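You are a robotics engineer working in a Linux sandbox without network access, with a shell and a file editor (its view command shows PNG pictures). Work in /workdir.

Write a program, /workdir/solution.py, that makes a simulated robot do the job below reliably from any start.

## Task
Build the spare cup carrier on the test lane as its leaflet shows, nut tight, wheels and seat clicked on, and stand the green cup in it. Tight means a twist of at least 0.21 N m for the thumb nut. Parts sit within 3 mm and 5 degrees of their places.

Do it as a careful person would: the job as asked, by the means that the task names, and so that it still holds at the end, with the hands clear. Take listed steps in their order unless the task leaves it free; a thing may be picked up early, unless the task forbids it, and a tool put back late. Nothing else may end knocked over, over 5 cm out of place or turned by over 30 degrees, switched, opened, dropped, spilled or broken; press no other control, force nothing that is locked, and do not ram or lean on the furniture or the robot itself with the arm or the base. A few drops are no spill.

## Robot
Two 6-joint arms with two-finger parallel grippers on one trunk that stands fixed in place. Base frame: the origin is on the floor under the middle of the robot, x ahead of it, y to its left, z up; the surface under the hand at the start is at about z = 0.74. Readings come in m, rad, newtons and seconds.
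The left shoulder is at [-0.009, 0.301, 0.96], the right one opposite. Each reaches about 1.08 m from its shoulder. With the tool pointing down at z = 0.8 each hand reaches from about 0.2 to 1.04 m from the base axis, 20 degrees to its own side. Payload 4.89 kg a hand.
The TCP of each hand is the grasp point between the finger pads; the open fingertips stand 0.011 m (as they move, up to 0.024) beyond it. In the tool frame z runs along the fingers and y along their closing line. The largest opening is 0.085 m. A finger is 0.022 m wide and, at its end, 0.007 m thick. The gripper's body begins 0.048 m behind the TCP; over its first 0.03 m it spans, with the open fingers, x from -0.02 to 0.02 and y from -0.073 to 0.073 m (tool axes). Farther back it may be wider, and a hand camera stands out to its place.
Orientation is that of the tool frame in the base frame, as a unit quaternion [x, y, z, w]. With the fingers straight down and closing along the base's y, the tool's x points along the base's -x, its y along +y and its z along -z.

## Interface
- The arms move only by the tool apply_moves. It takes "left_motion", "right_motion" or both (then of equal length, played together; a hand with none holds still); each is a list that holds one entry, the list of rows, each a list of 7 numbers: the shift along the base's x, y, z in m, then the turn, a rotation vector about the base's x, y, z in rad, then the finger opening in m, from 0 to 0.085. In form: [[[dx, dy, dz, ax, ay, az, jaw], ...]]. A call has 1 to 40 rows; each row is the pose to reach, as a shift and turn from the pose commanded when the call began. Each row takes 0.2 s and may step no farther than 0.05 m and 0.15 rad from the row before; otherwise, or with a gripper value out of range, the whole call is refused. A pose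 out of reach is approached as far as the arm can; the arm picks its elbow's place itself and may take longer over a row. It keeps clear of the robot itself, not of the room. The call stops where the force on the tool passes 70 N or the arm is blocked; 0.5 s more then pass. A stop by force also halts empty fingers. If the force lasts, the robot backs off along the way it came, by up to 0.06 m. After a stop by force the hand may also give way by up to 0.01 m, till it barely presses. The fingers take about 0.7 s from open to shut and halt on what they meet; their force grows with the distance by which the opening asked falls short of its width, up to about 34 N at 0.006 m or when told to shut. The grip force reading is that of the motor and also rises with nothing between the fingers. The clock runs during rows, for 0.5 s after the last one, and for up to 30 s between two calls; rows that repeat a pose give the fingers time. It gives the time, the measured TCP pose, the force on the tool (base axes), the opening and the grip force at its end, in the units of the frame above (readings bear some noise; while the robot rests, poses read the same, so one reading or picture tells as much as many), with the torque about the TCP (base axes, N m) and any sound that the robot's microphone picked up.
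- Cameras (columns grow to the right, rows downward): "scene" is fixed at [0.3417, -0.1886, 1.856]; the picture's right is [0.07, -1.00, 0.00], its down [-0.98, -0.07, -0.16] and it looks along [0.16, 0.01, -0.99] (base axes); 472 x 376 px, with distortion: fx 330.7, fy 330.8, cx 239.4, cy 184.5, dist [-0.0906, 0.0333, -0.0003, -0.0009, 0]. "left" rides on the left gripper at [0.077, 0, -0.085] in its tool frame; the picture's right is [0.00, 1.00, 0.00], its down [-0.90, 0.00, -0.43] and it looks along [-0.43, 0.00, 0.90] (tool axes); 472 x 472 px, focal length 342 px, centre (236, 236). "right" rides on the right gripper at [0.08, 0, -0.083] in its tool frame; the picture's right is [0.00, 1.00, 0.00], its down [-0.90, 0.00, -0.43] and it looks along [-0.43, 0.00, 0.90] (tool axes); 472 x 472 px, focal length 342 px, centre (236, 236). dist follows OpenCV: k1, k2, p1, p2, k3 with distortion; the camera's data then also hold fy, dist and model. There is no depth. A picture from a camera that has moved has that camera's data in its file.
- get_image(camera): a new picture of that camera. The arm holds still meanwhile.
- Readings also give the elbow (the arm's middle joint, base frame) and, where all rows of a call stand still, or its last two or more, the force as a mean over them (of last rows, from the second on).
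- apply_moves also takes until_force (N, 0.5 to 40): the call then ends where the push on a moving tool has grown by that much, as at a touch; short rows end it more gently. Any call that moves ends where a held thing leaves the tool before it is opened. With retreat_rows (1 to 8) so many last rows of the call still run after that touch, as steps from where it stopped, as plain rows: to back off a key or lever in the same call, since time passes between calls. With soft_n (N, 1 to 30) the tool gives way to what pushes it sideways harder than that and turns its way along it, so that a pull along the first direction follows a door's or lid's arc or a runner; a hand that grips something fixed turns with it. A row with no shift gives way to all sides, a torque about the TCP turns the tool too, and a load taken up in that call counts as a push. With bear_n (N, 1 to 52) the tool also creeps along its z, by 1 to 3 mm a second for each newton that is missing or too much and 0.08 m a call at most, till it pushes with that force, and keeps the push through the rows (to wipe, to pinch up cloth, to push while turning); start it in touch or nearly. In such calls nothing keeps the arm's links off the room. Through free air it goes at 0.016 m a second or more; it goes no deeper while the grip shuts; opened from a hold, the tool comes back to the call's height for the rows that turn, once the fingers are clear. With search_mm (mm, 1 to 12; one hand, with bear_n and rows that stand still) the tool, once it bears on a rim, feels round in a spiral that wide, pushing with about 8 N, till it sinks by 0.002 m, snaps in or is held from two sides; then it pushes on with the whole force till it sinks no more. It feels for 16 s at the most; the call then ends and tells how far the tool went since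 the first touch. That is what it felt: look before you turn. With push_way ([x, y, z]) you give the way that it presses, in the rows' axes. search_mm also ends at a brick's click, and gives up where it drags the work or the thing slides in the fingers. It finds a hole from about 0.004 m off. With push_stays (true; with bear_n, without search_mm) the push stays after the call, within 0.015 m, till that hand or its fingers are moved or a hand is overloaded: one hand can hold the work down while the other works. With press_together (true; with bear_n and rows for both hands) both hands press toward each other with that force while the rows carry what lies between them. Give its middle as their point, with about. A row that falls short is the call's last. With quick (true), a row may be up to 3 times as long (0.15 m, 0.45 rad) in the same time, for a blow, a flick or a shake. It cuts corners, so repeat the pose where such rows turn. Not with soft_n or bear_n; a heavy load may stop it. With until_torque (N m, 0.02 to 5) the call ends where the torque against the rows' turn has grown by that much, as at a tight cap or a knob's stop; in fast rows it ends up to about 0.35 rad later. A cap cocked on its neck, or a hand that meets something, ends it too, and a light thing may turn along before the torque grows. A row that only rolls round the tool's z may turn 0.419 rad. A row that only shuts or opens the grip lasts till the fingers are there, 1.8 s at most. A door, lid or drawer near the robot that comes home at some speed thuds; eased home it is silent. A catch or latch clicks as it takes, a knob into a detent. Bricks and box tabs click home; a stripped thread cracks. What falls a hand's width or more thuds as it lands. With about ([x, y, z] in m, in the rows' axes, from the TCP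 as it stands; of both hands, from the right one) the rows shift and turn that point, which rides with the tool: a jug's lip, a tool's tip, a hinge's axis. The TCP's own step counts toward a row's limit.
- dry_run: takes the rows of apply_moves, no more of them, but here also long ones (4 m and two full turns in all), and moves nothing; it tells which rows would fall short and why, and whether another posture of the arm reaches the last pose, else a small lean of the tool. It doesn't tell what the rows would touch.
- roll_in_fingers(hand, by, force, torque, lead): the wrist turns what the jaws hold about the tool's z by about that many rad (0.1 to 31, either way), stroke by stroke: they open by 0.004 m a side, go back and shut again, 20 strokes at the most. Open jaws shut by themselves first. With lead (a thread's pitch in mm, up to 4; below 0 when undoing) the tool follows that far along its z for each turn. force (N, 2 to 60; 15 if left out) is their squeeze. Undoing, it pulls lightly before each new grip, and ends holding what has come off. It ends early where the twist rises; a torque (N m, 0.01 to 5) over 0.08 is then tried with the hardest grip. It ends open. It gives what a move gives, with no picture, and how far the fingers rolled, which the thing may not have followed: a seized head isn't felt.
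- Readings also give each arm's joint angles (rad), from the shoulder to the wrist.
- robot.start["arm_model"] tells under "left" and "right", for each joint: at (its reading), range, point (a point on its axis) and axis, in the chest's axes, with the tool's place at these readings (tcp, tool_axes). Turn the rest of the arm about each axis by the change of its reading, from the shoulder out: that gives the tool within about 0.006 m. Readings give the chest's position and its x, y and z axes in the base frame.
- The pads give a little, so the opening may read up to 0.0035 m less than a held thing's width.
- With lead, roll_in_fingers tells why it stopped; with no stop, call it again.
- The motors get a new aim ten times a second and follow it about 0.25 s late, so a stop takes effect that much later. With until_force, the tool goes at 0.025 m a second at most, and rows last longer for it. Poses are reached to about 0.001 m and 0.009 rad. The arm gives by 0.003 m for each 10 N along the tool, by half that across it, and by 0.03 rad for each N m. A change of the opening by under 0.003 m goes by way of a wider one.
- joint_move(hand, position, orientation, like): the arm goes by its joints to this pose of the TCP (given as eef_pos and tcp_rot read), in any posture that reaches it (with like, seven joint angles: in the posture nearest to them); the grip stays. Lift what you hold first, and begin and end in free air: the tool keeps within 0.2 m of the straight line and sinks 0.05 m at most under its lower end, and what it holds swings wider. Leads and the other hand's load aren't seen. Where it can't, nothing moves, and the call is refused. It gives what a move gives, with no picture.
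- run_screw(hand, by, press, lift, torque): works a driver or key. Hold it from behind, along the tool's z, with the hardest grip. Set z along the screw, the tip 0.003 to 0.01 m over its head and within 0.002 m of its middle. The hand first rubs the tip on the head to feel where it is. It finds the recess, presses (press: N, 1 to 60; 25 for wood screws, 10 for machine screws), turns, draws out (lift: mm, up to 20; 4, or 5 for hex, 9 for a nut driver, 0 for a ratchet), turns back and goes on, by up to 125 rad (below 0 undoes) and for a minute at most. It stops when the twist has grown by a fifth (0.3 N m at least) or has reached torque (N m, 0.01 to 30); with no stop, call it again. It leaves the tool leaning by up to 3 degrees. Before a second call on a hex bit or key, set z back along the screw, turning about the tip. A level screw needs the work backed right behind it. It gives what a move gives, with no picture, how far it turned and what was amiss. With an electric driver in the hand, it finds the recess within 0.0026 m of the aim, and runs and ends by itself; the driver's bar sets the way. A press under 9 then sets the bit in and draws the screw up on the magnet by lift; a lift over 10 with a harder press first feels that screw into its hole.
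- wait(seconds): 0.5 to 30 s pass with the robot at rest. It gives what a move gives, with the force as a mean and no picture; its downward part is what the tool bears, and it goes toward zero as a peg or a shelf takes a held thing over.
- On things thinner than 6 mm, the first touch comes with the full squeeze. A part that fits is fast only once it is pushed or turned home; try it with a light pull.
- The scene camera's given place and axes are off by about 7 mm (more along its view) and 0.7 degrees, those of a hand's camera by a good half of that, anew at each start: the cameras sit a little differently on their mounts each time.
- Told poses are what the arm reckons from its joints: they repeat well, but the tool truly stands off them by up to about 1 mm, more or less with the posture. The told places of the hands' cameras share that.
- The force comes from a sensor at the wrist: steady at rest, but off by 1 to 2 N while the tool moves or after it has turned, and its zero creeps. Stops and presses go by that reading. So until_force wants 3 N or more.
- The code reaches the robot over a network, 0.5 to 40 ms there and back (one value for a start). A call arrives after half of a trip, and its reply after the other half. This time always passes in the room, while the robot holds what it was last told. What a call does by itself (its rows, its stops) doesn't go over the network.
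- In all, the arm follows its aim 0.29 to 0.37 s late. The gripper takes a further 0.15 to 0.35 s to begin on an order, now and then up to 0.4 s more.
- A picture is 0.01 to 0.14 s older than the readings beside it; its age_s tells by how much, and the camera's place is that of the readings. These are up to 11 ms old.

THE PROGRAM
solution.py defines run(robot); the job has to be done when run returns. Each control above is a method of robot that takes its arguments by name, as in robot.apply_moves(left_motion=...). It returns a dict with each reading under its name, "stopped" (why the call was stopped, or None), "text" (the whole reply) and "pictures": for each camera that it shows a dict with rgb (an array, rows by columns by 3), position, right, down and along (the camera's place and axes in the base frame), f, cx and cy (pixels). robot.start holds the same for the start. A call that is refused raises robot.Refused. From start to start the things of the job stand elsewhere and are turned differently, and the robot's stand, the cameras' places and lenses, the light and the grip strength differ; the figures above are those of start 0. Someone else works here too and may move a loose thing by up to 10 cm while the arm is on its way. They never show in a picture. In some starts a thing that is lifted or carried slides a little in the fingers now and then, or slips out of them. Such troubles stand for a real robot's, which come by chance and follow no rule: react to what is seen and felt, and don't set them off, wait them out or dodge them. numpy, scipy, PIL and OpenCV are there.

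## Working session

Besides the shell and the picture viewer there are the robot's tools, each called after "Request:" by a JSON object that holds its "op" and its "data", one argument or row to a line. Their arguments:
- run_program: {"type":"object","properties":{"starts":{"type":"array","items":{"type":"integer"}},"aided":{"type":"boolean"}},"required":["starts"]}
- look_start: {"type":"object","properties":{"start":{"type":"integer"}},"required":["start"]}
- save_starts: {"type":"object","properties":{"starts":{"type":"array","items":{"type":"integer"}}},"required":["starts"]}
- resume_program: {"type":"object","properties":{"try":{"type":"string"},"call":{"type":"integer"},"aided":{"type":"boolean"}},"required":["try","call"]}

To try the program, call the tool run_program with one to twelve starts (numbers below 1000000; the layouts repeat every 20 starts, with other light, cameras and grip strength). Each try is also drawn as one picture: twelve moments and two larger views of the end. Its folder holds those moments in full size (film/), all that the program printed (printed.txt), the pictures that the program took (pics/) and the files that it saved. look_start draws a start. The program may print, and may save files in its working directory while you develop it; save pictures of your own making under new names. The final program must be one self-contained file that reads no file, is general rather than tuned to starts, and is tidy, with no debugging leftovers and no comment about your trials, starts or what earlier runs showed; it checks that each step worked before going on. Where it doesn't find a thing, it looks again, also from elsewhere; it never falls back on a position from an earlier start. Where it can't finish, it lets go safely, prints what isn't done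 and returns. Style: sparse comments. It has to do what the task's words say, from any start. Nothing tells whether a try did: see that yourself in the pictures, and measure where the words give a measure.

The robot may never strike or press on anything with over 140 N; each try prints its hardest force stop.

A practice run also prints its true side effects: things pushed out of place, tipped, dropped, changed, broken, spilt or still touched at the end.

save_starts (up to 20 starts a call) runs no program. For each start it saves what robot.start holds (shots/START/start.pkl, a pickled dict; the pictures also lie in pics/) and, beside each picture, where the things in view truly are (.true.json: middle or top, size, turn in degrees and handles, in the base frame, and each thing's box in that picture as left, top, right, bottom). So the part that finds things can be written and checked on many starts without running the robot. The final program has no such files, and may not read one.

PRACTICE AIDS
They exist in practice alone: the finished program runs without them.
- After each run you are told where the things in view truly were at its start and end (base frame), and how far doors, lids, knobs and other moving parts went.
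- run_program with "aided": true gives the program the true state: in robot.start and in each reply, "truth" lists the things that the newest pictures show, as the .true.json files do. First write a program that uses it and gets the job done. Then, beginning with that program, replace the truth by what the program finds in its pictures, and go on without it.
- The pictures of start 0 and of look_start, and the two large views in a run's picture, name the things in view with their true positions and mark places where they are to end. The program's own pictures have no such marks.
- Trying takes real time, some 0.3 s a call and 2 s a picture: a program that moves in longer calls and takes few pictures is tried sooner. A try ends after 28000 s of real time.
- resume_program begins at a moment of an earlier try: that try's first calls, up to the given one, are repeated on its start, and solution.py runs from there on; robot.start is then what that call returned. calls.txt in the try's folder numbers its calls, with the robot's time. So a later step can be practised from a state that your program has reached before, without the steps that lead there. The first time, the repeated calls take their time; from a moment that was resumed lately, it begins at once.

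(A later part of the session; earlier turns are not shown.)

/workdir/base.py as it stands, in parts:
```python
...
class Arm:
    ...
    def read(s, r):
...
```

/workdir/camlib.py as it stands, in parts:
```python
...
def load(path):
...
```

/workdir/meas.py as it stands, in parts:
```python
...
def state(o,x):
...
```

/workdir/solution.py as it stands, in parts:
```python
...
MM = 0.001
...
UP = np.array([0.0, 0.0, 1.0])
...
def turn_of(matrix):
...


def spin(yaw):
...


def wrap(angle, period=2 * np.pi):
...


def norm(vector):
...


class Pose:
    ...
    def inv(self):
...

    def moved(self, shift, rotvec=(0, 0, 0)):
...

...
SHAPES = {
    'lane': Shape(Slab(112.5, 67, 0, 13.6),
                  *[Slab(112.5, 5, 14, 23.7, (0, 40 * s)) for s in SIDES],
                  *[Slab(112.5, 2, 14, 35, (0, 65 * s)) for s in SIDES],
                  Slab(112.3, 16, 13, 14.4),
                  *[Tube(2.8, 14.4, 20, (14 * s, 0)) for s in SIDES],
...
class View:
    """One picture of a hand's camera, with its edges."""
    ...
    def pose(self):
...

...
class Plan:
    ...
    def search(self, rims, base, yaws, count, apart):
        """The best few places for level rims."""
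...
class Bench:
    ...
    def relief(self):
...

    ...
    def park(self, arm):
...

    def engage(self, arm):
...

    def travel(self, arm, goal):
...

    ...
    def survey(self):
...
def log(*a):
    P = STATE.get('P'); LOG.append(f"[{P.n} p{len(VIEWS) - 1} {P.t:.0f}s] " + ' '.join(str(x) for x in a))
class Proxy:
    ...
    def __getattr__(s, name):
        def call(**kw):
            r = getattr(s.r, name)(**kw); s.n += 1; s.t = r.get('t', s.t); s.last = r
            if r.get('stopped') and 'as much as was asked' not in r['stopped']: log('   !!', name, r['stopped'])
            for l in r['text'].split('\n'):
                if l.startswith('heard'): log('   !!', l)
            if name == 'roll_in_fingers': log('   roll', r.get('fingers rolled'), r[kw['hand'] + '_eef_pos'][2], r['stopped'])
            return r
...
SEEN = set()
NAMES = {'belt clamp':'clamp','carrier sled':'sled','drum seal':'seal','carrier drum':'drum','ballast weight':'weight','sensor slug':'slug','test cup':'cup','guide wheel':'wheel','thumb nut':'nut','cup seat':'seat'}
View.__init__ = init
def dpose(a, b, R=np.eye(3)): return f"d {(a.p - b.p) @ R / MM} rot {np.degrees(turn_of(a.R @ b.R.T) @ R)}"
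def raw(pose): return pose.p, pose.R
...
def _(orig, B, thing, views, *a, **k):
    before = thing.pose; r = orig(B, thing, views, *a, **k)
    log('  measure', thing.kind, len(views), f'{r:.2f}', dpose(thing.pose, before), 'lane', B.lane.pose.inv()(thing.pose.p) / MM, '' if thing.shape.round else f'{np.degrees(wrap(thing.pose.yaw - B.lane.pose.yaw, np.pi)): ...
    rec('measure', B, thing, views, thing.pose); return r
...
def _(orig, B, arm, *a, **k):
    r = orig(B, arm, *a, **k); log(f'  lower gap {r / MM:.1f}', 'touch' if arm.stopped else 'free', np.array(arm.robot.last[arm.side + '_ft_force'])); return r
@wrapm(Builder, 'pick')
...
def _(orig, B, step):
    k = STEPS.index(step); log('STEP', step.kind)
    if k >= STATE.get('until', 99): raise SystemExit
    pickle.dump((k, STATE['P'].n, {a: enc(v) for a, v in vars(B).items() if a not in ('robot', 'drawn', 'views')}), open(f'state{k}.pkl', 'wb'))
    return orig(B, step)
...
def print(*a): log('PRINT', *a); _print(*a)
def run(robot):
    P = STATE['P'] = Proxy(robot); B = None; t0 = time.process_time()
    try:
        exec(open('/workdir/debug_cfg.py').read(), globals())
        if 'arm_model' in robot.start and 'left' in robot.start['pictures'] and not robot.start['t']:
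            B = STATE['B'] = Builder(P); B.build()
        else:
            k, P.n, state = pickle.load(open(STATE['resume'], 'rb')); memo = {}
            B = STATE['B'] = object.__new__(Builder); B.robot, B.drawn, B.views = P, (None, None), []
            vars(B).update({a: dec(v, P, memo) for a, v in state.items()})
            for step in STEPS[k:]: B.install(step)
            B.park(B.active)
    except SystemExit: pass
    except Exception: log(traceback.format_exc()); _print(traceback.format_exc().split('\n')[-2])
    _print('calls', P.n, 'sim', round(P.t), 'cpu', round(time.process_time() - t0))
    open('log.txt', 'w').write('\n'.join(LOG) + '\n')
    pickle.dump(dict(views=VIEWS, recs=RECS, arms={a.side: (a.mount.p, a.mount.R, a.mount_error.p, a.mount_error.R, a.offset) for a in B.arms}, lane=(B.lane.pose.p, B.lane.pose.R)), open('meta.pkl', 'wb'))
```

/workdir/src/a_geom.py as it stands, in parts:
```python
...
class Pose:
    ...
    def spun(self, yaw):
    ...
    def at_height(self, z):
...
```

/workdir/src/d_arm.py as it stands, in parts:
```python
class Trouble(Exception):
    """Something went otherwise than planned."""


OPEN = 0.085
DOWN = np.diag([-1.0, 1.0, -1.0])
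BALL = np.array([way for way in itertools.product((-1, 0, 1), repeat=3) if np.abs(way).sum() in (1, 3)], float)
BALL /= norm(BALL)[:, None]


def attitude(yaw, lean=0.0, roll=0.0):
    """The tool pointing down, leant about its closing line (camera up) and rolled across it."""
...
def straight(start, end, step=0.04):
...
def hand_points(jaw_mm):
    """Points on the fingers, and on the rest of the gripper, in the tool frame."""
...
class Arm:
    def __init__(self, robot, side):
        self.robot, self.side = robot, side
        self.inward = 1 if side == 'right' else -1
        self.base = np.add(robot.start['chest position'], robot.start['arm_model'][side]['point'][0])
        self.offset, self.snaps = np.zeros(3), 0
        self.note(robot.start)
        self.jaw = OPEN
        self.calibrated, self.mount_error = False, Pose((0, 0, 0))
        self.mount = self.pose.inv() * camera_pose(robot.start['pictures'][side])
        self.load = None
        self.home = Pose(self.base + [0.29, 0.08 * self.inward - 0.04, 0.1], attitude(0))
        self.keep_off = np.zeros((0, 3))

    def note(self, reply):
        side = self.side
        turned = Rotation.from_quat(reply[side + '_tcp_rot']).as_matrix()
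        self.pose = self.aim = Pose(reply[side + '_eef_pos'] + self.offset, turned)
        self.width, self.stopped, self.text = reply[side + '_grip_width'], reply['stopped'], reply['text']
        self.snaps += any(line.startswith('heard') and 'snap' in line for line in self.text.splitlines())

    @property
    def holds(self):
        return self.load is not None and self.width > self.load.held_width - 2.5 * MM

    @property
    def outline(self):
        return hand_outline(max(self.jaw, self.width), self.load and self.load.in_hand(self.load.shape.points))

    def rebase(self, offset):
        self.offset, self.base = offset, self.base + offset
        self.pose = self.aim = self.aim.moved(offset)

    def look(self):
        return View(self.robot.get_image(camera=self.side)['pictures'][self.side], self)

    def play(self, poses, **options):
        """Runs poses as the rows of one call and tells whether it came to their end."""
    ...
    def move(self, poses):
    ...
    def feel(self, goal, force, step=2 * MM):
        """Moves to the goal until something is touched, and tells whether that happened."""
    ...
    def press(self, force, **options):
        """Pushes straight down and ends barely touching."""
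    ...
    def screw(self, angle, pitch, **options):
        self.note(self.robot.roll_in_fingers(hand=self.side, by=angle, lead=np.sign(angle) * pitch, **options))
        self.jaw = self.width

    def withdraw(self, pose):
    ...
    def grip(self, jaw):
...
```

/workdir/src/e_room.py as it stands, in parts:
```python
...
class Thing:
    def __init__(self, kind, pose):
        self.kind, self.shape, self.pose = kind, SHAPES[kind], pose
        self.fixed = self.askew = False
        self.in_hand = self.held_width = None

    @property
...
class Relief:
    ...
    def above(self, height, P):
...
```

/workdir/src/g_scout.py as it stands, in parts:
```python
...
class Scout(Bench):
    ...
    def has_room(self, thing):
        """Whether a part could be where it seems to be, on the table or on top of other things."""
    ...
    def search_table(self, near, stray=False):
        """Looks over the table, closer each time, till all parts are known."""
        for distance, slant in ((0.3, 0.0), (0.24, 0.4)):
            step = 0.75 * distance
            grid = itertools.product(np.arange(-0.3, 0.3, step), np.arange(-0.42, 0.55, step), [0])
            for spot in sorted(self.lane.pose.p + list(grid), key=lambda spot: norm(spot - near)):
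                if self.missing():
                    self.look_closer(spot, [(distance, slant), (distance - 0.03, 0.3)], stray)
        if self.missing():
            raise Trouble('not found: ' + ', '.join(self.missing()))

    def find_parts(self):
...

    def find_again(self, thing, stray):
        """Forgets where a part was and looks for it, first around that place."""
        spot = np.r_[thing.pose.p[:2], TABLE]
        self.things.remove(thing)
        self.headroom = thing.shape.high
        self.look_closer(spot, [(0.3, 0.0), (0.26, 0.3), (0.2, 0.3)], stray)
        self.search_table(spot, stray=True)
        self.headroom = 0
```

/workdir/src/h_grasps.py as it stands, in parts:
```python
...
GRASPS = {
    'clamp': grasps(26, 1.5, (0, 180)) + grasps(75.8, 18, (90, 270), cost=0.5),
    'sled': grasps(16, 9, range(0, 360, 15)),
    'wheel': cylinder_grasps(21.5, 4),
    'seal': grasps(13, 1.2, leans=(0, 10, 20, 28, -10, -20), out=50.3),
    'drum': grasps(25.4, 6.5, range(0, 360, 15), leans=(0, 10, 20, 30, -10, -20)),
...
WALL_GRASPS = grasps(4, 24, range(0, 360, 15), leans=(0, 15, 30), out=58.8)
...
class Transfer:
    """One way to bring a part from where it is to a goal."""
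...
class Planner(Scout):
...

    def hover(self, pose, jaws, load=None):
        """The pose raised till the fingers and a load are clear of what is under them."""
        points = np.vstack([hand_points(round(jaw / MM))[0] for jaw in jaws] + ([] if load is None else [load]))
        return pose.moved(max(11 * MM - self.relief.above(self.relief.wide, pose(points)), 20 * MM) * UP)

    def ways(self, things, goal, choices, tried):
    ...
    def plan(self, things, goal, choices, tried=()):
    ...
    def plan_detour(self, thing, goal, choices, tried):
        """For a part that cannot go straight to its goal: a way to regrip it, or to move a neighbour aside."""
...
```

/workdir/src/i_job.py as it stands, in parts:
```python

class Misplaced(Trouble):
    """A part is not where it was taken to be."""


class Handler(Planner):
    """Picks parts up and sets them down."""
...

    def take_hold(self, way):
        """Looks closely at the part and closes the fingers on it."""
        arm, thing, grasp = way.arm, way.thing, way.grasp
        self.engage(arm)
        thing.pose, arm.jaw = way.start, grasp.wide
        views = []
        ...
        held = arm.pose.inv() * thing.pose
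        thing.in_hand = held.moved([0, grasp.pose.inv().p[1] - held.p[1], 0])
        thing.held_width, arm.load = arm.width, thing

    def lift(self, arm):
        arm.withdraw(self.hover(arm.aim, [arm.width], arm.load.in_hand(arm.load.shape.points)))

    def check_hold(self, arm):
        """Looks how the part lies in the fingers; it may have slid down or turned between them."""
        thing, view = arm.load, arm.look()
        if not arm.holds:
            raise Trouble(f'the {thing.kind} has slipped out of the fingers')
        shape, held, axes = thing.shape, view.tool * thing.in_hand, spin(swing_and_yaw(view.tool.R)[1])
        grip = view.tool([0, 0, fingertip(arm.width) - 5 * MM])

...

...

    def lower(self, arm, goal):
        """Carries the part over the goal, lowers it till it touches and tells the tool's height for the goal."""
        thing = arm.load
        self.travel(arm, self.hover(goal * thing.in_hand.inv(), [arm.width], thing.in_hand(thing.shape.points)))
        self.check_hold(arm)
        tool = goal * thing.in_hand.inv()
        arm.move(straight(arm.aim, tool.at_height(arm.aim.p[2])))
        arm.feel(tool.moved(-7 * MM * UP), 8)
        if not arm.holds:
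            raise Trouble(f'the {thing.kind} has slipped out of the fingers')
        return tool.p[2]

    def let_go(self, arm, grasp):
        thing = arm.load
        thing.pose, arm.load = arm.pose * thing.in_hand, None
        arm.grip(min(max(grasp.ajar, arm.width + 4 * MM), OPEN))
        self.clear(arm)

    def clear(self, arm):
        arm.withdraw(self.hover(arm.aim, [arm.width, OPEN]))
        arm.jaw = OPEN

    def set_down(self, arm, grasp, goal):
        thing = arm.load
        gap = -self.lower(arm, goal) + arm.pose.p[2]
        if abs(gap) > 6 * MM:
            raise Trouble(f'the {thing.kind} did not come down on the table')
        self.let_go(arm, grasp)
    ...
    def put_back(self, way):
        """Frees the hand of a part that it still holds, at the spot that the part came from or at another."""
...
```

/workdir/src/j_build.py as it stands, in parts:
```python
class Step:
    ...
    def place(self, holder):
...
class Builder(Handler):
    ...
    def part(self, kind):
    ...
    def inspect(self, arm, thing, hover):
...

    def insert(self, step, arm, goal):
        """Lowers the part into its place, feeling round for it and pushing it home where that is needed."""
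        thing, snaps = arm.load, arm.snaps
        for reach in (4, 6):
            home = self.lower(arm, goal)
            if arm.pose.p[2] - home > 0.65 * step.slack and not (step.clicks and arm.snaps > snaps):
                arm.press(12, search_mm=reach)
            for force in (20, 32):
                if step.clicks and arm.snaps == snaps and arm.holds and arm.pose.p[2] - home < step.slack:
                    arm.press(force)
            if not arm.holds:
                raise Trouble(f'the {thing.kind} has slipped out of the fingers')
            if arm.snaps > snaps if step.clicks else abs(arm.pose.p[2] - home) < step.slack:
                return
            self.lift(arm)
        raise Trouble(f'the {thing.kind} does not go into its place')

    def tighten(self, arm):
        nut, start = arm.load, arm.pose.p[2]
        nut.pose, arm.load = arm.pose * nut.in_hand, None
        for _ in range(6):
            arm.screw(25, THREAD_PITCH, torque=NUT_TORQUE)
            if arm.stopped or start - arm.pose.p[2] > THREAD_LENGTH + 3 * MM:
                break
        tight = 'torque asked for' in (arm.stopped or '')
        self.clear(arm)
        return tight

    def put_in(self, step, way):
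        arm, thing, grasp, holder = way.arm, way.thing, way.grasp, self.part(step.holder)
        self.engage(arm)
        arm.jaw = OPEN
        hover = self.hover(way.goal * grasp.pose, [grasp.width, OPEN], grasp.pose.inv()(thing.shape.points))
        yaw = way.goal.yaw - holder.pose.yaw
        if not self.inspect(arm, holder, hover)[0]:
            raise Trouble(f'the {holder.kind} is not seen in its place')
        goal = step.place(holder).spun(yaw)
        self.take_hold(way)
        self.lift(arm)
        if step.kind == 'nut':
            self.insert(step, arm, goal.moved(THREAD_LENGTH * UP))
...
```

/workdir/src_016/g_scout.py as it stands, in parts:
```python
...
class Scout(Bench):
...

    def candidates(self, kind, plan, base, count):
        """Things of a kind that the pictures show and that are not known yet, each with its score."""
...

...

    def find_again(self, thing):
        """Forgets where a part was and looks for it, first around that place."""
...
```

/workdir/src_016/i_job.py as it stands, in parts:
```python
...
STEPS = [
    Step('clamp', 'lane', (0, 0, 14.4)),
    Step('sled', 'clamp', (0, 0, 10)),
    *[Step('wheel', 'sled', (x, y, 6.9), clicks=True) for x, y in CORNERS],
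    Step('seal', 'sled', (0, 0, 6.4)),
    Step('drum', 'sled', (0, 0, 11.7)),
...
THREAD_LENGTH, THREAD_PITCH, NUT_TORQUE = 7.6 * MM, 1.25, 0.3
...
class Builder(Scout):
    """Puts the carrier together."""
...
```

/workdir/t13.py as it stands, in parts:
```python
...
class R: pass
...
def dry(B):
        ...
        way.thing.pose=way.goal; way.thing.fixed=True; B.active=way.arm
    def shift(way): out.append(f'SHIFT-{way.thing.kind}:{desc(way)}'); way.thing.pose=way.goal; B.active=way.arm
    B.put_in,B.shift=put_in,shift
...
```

```bash
cd /workdir && python3 - <<'EOF'
def sub(path, a, b):
    s = open(path).read(); assert s.count(a) == 1, (path, a, s.count(a)); open(path, 'w').write(s.replace(a, b))
A, G, H, I, J = ('src/' + f for f in ('d_arm.py', 'g_scout.py', 'h_grasps.py', 'i_job.py', 'j_build.py'))
sub(A, '''    """Something went otherwise than planned."""
''', '''    """Something went otherwise than planned."""


class Misplaced(Trouble):
    """A part is not where it was taken to be."""


class Failure(Exception):
    """The job cannot go on."""
''')
sub(I, '''class Misplaced(Trouble):
    """A part is not where it was taken to be."""


''', '')
sub(A, '''        self.width, self.stopped, self.text = reply[side + '_grip_width'], reply['stopped'], reply['text']
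''', '''        self.width, self.stopped, self.text = reply[side + '_grip_width'], reply['stopped'] or '', reply['text']
        self.holds &= self.width > self.held_width - 2.5 * MM and 'left the tool' not in self.stopped
''')
sub(A, '''    @property
    def holds(self):
        return self.load is not None and self.width > self.load.held_width - 2.5 * MM
''', '''    def take(self, thing, in_hand):
        self.load, self.in_hand, self.holds, self.held_width = thing, in_hand, True, self.width

    def give_up(self):
        """Takes note that the load is no longer in the hand."""
        self.load.pose = self.pose * self.in_hand
        self.load, self.holds = None, False

    def check_grip(self):
        if not self.holds:
            raise Trouble(f'the {self.load.kind} has slipped out of the fingers')

    @property
    def load_points(self):
        return self.load and self.in_hand(self.load.shape.points)
''')
sub(A, "self.load and self.load.in_hand(self.load.shape.points))", "self.load_points)")
sub(A, "        self.offset, self.snaps = np.zeros(3), 0\n", "        self.offset, self.snaps = np.zeros(3), 0\n        self.load, self.in_hand, self.holds, self.held_width = None, None, False, 0\n")
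sub(A, "        self.load = None\n", "")
sub(A, '''        return View(self.robot.get_image(camera=self.side)['pictures'][self.side], self)
''', '''        reply, aim = self.robot.get_image(camera=self.side), self.aim
        self.note(reply)
        self.aim = aim
        return View(reply['pictures'][self.side], self)
''')
s = open(A).read(); open(A, 'w').write(s.replace('def give_up', 'def unload'))
sub('src/e_room.py', "        self.in_hand = self.held_width = None\n", "")
sub(G, "def find_again(self, thing, stray):", "def find_again(self, thing):")
sub(G, "(0.2, 0.3)], stray)", "(0.2, 0.3)], stray=True)")
sub(G, "raise Trouble('not found", "raise Failure('not found")
sub(H, '''    def hover(self, pose, jaws, load=None):
        """The pose raised till the fingers and a load are clear of what is under them."""
        points = np.vstack([hand_points(round(jaw / MM))[0] for jaw in jaws] + ([] if load is None else [load]))
        return pose.moved(max(11 * MM - self.relief.above(self.relief.wide, pose(points)), 20 * MM) * UP)
''', '''    def hover(self, pose, jaws, load=None, least=20 * MM):
        """The pose raised till the fingers and a load are clear of what is under them."""
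        points = np.vstack([hand_points(round(jaw / MM))[0] for jaw in jaws] + ([] if load is None else [load]))
        return pose.moved(np.clip(11 * MM - self.relief.above(self.relief.wide, pose(points)), least, 0.15) * UP)
''')
sub(I, '''        thing.in_hand = held.moved([0, grasp.pose.inv().p[1] - held.p[1], 0])
        thing.held_width, arm.load = arm.width, thing
''', '''        arm.take(thing, held.moved([0, grasp.pose.inv().p[1] - held.p[1], 0]))
''')
sub(I, "arm.load.in_hand(arm.load.shape.points)))", "arm.load_points))")
s = open(I).read()
s = s.replace('''        thing, view = arm.load, arm.look()
        if not arm.holds:
            raise Trouble(f'the {thing.kind} has slipped out of the fingers')
        shape, held, axes = thing.shape,''', '''        view = arm.look()
        arm.check_grip()
        shape, held, axes = arm.load.shape,''')
a, b = s.index('    def lower('), s.index('    def shift(')
s = s[:a] + '''    def lower(self, arm, goal):
        """Carries the part over the goal and lowers it till it touches."""
        self.travel(arm, self.hover(goal * arm.in_hand.inv(), [arm.width], arm.load_points))
        self.check_hold(arm)
        tool = goal * arm.in_hand.inv()
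        arm.move(straight(arm.aim, tool.at_height(arm.aim.p[2])))
        arm.feel(tool.moved(-7 * MM * UP), 8)

    def let_go(self, arm, grasp):
        arm.unload()
        arm.grip(min(max(grasp.ajar, arm.width + 4 * MM), OPEN))
        self.clear(arm)

    def clear(self, arm):
        arm.withdraw(self.hover(arm.aim, [arm.width, OPEN], least=0))
        arm.jaw = OPEN

    def set_down(self, arm, grasp, goal):
        thing = arm.load
        self.lower(arm, goal)
        arm.check_grip()
        if abs(arm.load_above(goal)) > 6 * MM:
            raise Trouble(f'the {thing.kind} did not come down on the table')
        self.let_go(arm, grasp)
        thing.pose = goal

''' + s[b:]
s = s.replace('thing.in_hand', 'arm.in_hand')
open(I, 'w').write(s)
sub(A, '''    @property
    def outline''', '''    def load_above(self, goal):
        return self.pose(self.in_hand.p)[2] - goal.p[2]

    @property
    def outline''')
s = open(J).read()
s = s[:s.index('    def insert(')] + '''    def insert(self, step, arm, goal):
        """Lowers the part into its place, feeling round for it and pushing it home where that is needed."""
        snaps = arm.snaps

        def is_in(slack):
            return arm.snaps > snaps if step.clicks else arm.holds and abs(arm.load_above(goal)) < slack

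        for reach in (4, 6):
            self.lower(arm, goal)
            if arm.holds and not is_in(0) and arm.load_above(goal) > 0.65 * step.slack:
                arm.press(12, search_mm=reach)
            for force in (20, 32) if step.clicks else ():
                if arm.holds and not is_in(0) and arm.load_above(goal) < step.slack:
                    arm.press(force)
            if is_in(step.slack):
                return
            arm.check_grip()
            self.lift(arm)
        raise Trouble(f'the {step.kind} does not go into its place')

    def tighten(self, arm, goal):
        """Runs the held nut down its thread; tells whether it got tight and how far above its place it ended."""
        nut, in_hand = arm.load, arm.in_hand
        arm.unload()
        for _ in range(6):
            arm.screw(25, THREAD_PITCH, torque=NUT_TORQUE)
            nut.pose = arm.pose * in_hand
            if arm.stopped or nut.pose.p[2] < goal.p[2] - 3 * MM:
                break
        tight, high = 'torque asked for' in arm.stopped, nut.pose.p[2] - goal.p[2]
        nut.pose = goal.moved(max(high, 0) * UP)
        self.clear(arm)
        return tight, high

    def screw_down(self, step, way, goal, hover):
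        arm, nut = way.arm, way.thing
        for attempt in range(3):
            tight, high = self.tighten(arm, goal)
            if tight and high < step.slack:
                return
            nut.pose = goal.moved(THREAD_LENGTH / 2 * UP)
            seen, rise = self.inspect(arm, nut, hover.moved(0.01 * UP))
            if not seen and not tight:
                raise Misplaced('the nut is not on its thread')
            if attempt < 2:
                self.take_hold(Transfer(0, arm, nut, way.grasp, nut.pose.moved(seen * rise * UP), goal))
                if tight:
                    arm.screw(-2 * np.pi, THREAD_PITCH)
        raise Failure('the nut does not get tight in its place')

    def sits(self, step, arm, thing, goal, hover):
        for raised in (0.02, 0.05):
            thing.pose = goal
            seen, rise = self.inspect(arm, thing, hover.moved(raised * UP))
            if seen and abs(rise) < step.slack and norm(thing.pose.p - goal.p) < 3.5 * MM:
                return True
        return False

    def straighten(self, arm, hover):
        """Turns the carrier back in line with the lane, as the nut drags it round within its play."""
        sled, drum = self.part('sled'), self.part('drum')
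        seen, _ = self.inspect(arm, sled, hover.moved(0.03 * UP))
        skew = wrap(sled.pose.yaw - self.lane.pose.yaw, np.pi)
        way = seen and abs(skew) > np.radians(1.2) and self.plan([drum], drum.pose, WALL_GRASPS)
        if way:
            arm = way.arm
            try:
                self.take_hold(way)
                arm.move([Pose(drum.pose.p, spin(-skew * k)) * arm.aim.moved(-drum.pose.p) for k in (0.3, 0.6, 1)])
            except Trouble as trouble:
                print(trouble)
            self.let_go(arm, way.grasp) if arm.load else self.clear(arm)

    def put_in(self, step, way):
        arm, thing, grasp, holder = way.arm, way.thing, way.grasp, self.part(step.holder)
        self.engage(arm)
        arm.jaw = OPEN
        hover = self.hover(way.goal * grasp.pose, [grasp.width, OPEN], grasp.pose.inv()(thing.shape.points))
        yaw = way.goal.yaw - holder.pose.yaw
        if not self.inspect(arm, holder, hover)[0]:
            raise Trouble(f'the {holder.kind} is not seen in its place')
        goal = step.place(holder).spun(yaw)
        self.take_hold(way)
        self.lift(arm)
        thing.askew = False
        if step.kind == 'nut':
            self.insert(step, arm, goal.moved(THREAD_LENGTH * UP))
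            self.screw_down(step, way, goal, hover)
        else:
            self.insert(step, arm, goal)
            self.let_go(arm, grasp)
            thing.pose = goal
            if not step.clicks and not self.sits(step, arm, thing, goal, hover):
                raise Misplaced(f'the {thing.kind} is not seen in its place')
        thing.fixed = True
        if step.kind == 'nut':
            self.straighten(arm, hover)

    def recover(self, way, trouble):
        """Frees the hand after a trouble and finds the part again if it is lost."""
        arm, lost = way.arm, isinstance(trouble, Misplaced)
        if arm.holds:
            self.put_back(way)
        if arm.holds:
            raise Failure(f'the {way.thing.kind} cannot be set down')
        if arm.load:
            arm.unload()
            lost = True
        if self.active is arm:
            self.clear(arm)
        if lost:
            self.find_again(way.thing)

    def install(self, step):
        choices = [grasp for grasp in GRASPS[step.kind] if grasp.axial or step.kind != 'nut']
        tried = []
        for _ in range(10):
            spare = [thing for thing in self.things if thing.kind == step.kind and not thing.fixed]
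            goal = step.place(self.part(step.holder))
            astray = [thing for thing in spare if thing.toppled or thing.askew]
            direct = self.plan([thing for thing in astray or spare if not thing.toppled], goal, choices, tried)
            way = direct or next(filter(None, (self.plan_detour(thing, goal, choices, tried)
                                               for thing in astray + spare)), None)
            if way is None:
                raise Failure(f'there is no way to grip the {step.kind}')
            try:
                self.put_in(step, way) if direct else self.shift(way)
            except Trouble as trouble:
                print(trouble)
                tried.append(way.start.R @ way.grasp.pose.R)
                self.recover(way, trouble)
            if way.thing.fixed:
                return
        raise Failure(f'the {step.kind} could not be put in its place')

    def build(self, steps):
        """Does the steps in their order and strikes each off the list once it is done."""
        self.survey()
        self.find_parts()
        while steps:
            self.install(steps[0])
            steps.pop(0)

    def retire(self):
        """Sets down what a hand still holds and takes the hand out of the way."""
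        arm = self.active
        if arm and arm.holds:
            arm.feel(arm.aim.moved(-0.25 * UP), 5, step=5 * MM)
            arm.unload()
            arm.grip(min(arm.width + 6 * MM, OPEN))
        if arm:
            self.clear(arm)
            self.park(arm)
'''
open(J, 'w').write(s)
open('src/y_run.py', 'w').write('''

def run(robot):
    builder, steps = Builder(robot), list(STEPS)
    for phase in (lambda: builder.build(steps), builder.retire):
        try:
            phase()
        except (Trouble, Failure, robot.Refused) as problem:
            print('stopped:', problem)
    print('not done: ' + ', '.join(step.kind for step in steps) if steps else 'the carrier is built and the cup stands in it')
''')
EOF
cat > src/z_debug.py <<'EOF'


import pickle, time, traceback
np.set_printoptions(precision=2, suppress=True, linewidth=170)
LOG = []
STATE = {}
def log(*a):
    P = STATE.get('P'); LOG.append(f"[{P.n} p{len(VIEWS) - 1} {P.t:.0f}s] " + ' '.join(str(x) for x in a))
class Proxy:
    def __init__(s, robot):
        s.r, s.n, s.start, s.Refused = robot, 0, robot.start, robot.Refused
        s.t = 0; s.last = robot.start; s.known = []
    def __getattr__(s, name):
        def call(**kw):
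            r = getattr(s.r, name)(**kw); s.n += 1; s.t = r.get('t', s.t); s.last = r
            if r.get('stopped') and 'as much as was asked' not in r['stopped'] and 'it sank' not in r['stopped']: log('   !!', name, r['stopped'])
            for l in r['text'].split('\n'):
                if l.startswith('heard'): log('   !!', l)
            if name == 'roll_in_fingers': log('   roll', r.get('fingers rolled'), r[kw['hand'] + '_eef_pos'][2], r['stopped'])
            return r
        return call
VIEWS = []; RECS = []
_init = View.__init__
def init(s, picture, arm):
    _init(s, picture, arm); s.n = len(VIEWS); s.truth = arm.robot.last.get('truth') if arm.robot.n else None
    VIEWS.append((arm.robot.n, arm.side, s.jaw, s.truth))
    B = STATE.get('B')
    for t in s.truth or []:
        kind = NAMES.get(t['name']); c = np.array(t['centre'])
        if not kind or not B or B.views: continue
        mid = UP * t['size'][2] / 2
        bel = [(arm.pose * arm.in_hand if arm.load is th else th.pose, th) for th in B.things if th.kind == kind and all(a.load is not th for a in B.arms if a is not arm)]
        if not bel: e = (kind, 'unknown', tuple(c), t['tilt'])
        else:
            p, th = min(bel, key=lambda b: norm(b[0](mid) - c)); d = c - p(mid)
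            if norm(d) < (5 if th.fixed else 3.5) * MM and abs(min(t['tilt'], 180 - t['tilt']) - np.degrees(min(p.tilt, np.pi - p.tilt))) < 3.5: continue
            e = (kind, 'held' if arm.load is th else '', tuple(c), t['tilt'])
        if e not in SEEN: SEEN.add(e); log('   TRUTH', e[0], e[1], c * 1000, 'tilt', t['tilt'], 'off', (d / MM).round(1) if bel else '', 'in tool', (d @ arm.pose.R / MM).round(1) if e[1] == 'held' else (arm.pose.p * 1000).round())
SEEN = set()
NAMES = {'belt clamp':'clamp','carrier sled':'sled','drum seal':'seal','carrier drum':'drum','ballast weight':'weight','sensor slug':'slug','test cup':'cup','guide wheel':'wheel','thumb nut':'nut','cup seat':'seat'}
View.__init__ = init
def dpose(a, b, R=np.eye(3)): return f"d {(a.p - b.p) @ R / MM} rot {np.degrees(turn_of(a.R @ b.R.T) @ R)}"
def raw(pose): return pose.p, pose.R
def wrapm(cls, name):
    def deco(f):
        orig = getattr(cls, name)
        setattr(cls, name, lambda *a, **k: f(orig, *a, **k))
    return deco
def rec(tag, B, thing, views, pose):
    RECS.append((tag, thing.kind, [v.n for v in views], raw(pose), [(t.kind, raw(t.pose)) for t in B.standing if t is not thing]))
@wrapm(Builder, 'measure')
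def _(orig, B, thing, views, *a, **k):
    before = thing.pose; r = orig(B, thing, views, *a, **k)
    log('  measure', thing.kind, np.array(r[0]), f'rise {r[1] / MM:.1f}', dpose(thing.pose, before), 'lane', B.lane.pose.inv()(thing.pose.p) / MM, '' if thing.shape.round else f'{np.degrees(wrap(thing.pose.yaw - B.lane.pose.yaw, np.pi)):.1f}')
    rec('measure', B, thing, views, thing.pose); return r
@wrapm(Builder, 'confirm')
def _(orig, B, thing, views):
    r = orig(B, thing, views)
    if not B.views and r > 0.28: log('    candidate', thing.kind, f'{r:.2f}', (thing.points.mean(axis=0) * 1000).round(), f'tilt {np.degrees(thing.pose.tilt):.0f}', 'askew' * thing.askew, 'room' * B.has_room(thing))
    return r
@wrapm(Builder, 'find_again')
def _(orig, B, thing):
    log('FIND', thing.kind); t0 = time.process_time(); orig(B, thing); t = B.things[-1]
    log('FOUND', t.kind, (t.points.mean(axis=0) * 1000).round(), f'tilt {np.degrees(t.pose.tilt):.0f}', f'cpu {time.process_time() - t0:.0f}')
@wrapm(Builder, 'check_hold')
def _(orig, B, arm):
    th = arm.load; before = arm.in_hand
    try: r = orig(B, arm)
    finally: RECS.append(('hold', th.kind, [len(VIEWS) - 1], raw(arm.pose * arm.in_hand), [(th.kind, raw(arm.pose * before))]))
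    log('  hold', th.kind, f'{r:.2f}', dpose(arm.in_hand, before), f'w {arm.width / MM:.1f}/{arm.held_width / MM:.1f}', true_off(arm)); return r
@wrapm(Builder, 'lower')
def _(orig, B, arm, goal):
    STATE['goal'] = goal
    orig(B, arm, goal); log(f'  lower gap {arm.load_above(goal) / MM:.1f}', 'touch' if arm.stopped else 'free', true_off(arm))
@wrapm(Builder, 'take_hold')
def _(orig, B, way):
    log('pick', way.thing.kind, way.arm.side, f'lean {180 - np.degrees((way.start * way.grasp.pose).tilt):.0f} cost {way.cost:.2f}', (way.thing.pose.p * 1000).round())
    return orig(B, way)
@wrapm(Builder, 'shift')
def _(orig, B, way):
    log('SHIFT', way.thing.kind, (way.goal.p * 1000).round()); return orig(B, way)
@wrapm(Builder, 'lift')
def _(orig, B, arm):
    orig(B, arm)
    if STATE.get('after_lift'): STATE['after_lift'](B, arm)
def enc(x):
    if isinstance(x, Pose): return ('#pose', x.p, x.R)
    if isinstance(x, Thing): return ('#thing', id(x), {k: enc(v) for k, v in vars(x).items() if k != 'shape'})
    if isinstance(x, Arm): return ('#arm', id(x), {k: enc(v) for k, v in vars(x).items() if k != 'robot'})
    if isinstance(x, (list, tuple)): return ('#list', type(x), [enc(v) for v in x])
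    return x
def dec(x, robot, memo):
    if not isinstance(x, tuple): return x
    if x[0] == '#pose': return Pose(x[1], x[2])
    if x[0] == '#list': return x[1](dec(v, robot, memo) for v in x[2])
    if x[1] not in memo:
        o = memo[x[1]] = object.__new__(Thing if x[0] == '#thing' else Arm)
        vars(o).update({k: dec(v, robot, memo) for k, v in x[2].items()})
        if x[0] == '#thing': o.shape = SHAPES[o.kind]
        else: o.robot = robot
    return memo[x[1]]
@wrapm(Builder, 'install')
def _(orig, B, step):
    k = STATE['k'] = STEPS.index(step); log('STEP', step.kind)
    if k >= STATE.get('until', 99): raise SystemExit
    pickle.dump((k, STATE['P'].n, {a: enc(v) for a, v in vars(B).items() if a not in ('robot', 'drawn', 'views')}), open(f'state{k}.pkl', 'wb'))
    return orig(B, step)
def true_off(arm):
    th = arm.load; T = [t for t in arm.robot.last.get('truth') or [] if th and NAMES.get(t['name']) == th.kind]
    if not T: return ''
    p = (arm.pose * arm.in_hand)(UP * T[0]['size'][2] / 2); t = min(T, key=lambda t: norm(t['centre'] - p))
    return f"true {((t['centre'] - p) @ arm.pose.R / MM).round(1)} tilt {t['tilt']}"
@wrapm(Arm, 'press')
def _(orig, arm, *a, **k):
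    p, t = arm.pose, arm.robot.t; orig(arm, *a, **k)
    log('  PRESS', *a, *k.values(), 'd', (arm.pose.p - p.p) @ p.R / MM, f"gap {arm.load_above(STATE['goal']) / MM:.1f} {arm.robot.t - t:.0f}s", true_off(arm), 'F', np.array(arm.robot.last[arm.side + '_ft_force']))
@wrapm(Arm, 'play')
def _(orig, arm, poses, **k):
    r = orig(arm, poses, **k)
    if r and not k and len(poses) > 1 and norm(arm.pose.p - poses[-1].p) > 2 * MM:
        log('   short', len(poses), dpose(arm.pose, poses[-1]), (poses[-1].p * 1000).round())
    return r
_print = print
def print(*a): log('PRINT', *a); _print(*a)
_run = run
_build = Builder.build
def build(B, steps):
    STATE['B'] = B
    if 'state' not in STATE: return _build(B, steps)
    k, STATE['P'].n, state = STATE['state']; memo = {}
    vars(B).update({a: dec(v, B.robot, memo) for a, v in state.items()}); del steps[:k]
    while steps: B.install(steps[0]); steps.pop(0)
Builder.build = build
def run(robot):
    P = STATE['P'] = Proxy(robot); t0 = time.process_time()
    try:
        exec(open('/workdir/debug_cfg.py').read(), globals())
        if robot.start['t']:
            STATE['state'] = pickle.load(open(STATE['resume'], 'rb'))
            def blank(B, robot): B.robot, B.drawn, B.views = robot, (None, None), []
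            Builder.__init__ = blank
        _run(P)
    except SystemExit: pass
    except Exception: log(traceback.format_exc()); _print(traceback.format_exc().split('\n')[-2])
    B = STATE['B']
    _print('calls', P.n, 'sim', round(P.t), 'cpu', round(time.process_time() - t0))
    open('log.txt', 'w').write('\n'.join(LOG) + '\n')
    pickle.dump(dict(views=VIEWS, recs=RECS, arms={a.side: (a.mount.p, a.mount.R, a.mount_error.p, a.mount_error.R, a.offset) for a in B.arms}, lane=(B.lane.pose.p, B.lane.pose.R)), open('meta.pkl', 'wb'))
EOF
cat > sum.py <<'EOF'
import sys,re,glob
for d in sorted(sum([glob.glob('/workdir/runs/'+a+'*') for a in sys.argv[1:]],[]),key=lambda d:(len(d),d)):
    try: L=open(d+'/log.txt').read().split('\n')
    except FileNotFoundError: print(d,'no log'); continue
    print('==',d.split('/')[-1],sum('STEP' in l for l in L),'steps',sum('PRESS 12' in l for l in L),'searches'); step=''; pend=None
    for i,l in enumerate(L):
        if 'STEP' in l: step=l.split()[-1]; continue
        show=any(k in l for k in ('PRINT','TRUTH','short','Error','Trouble','FOUND','SHIFT')) and 'is built' not in l
        if '!!' in l and 'snap' not in l and 'torque asked' not in l: show=True
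        m=re.search(r'lower gap (\S+) (\w+)',l)
        if m and (abs(float(m[1]))>2.4 or m[2]=='free') and not any('PRESS' in x for x in L[i+1:i+4]): show=True
        m=re.search(r'PRESS (\d+).* gap (\S+) (\d+)s',l)
        if m and (abs(float(m[2]))>2 or m[1]!='12' or int(m[3])>12): show=True
        m=re.search(r'hold \w+ (\S+) d \[(.*?)\] rot \[(.*?)\]',l)
        if m and (float(m[1])<0.25 or max(abs(float(x)) for x in m[2].split())>1.6 or max(abs(float(x)) for x in m[3].split())>2.5): show=True
        m=re.search(r'measure \w+ \[(.*?)\] rise (\S+) d \[(.*?)\]',l)
        if m and (min(map(float,m[1].split()))<0.27 or abs(float(m[2]))>3 or max(abs(float(x)) for x in m[3].split())>3): show=True
        if show: print(' ',step,re.sub(r'\s+',' ',l).replace('[ ','[').replace(' ]',']')[:170])
EOF
echo "" > debug_cfg.py; ./build.sh; python3 -m pyflakes solution.py 2>/dev/null | head; OMP_NUM_THREADS=1 python3 t13.py 0
```

```text
1765 solution.py
0 [ 0.582 -0.09 ] SHIFT-cup:r7/0.6 11s
```

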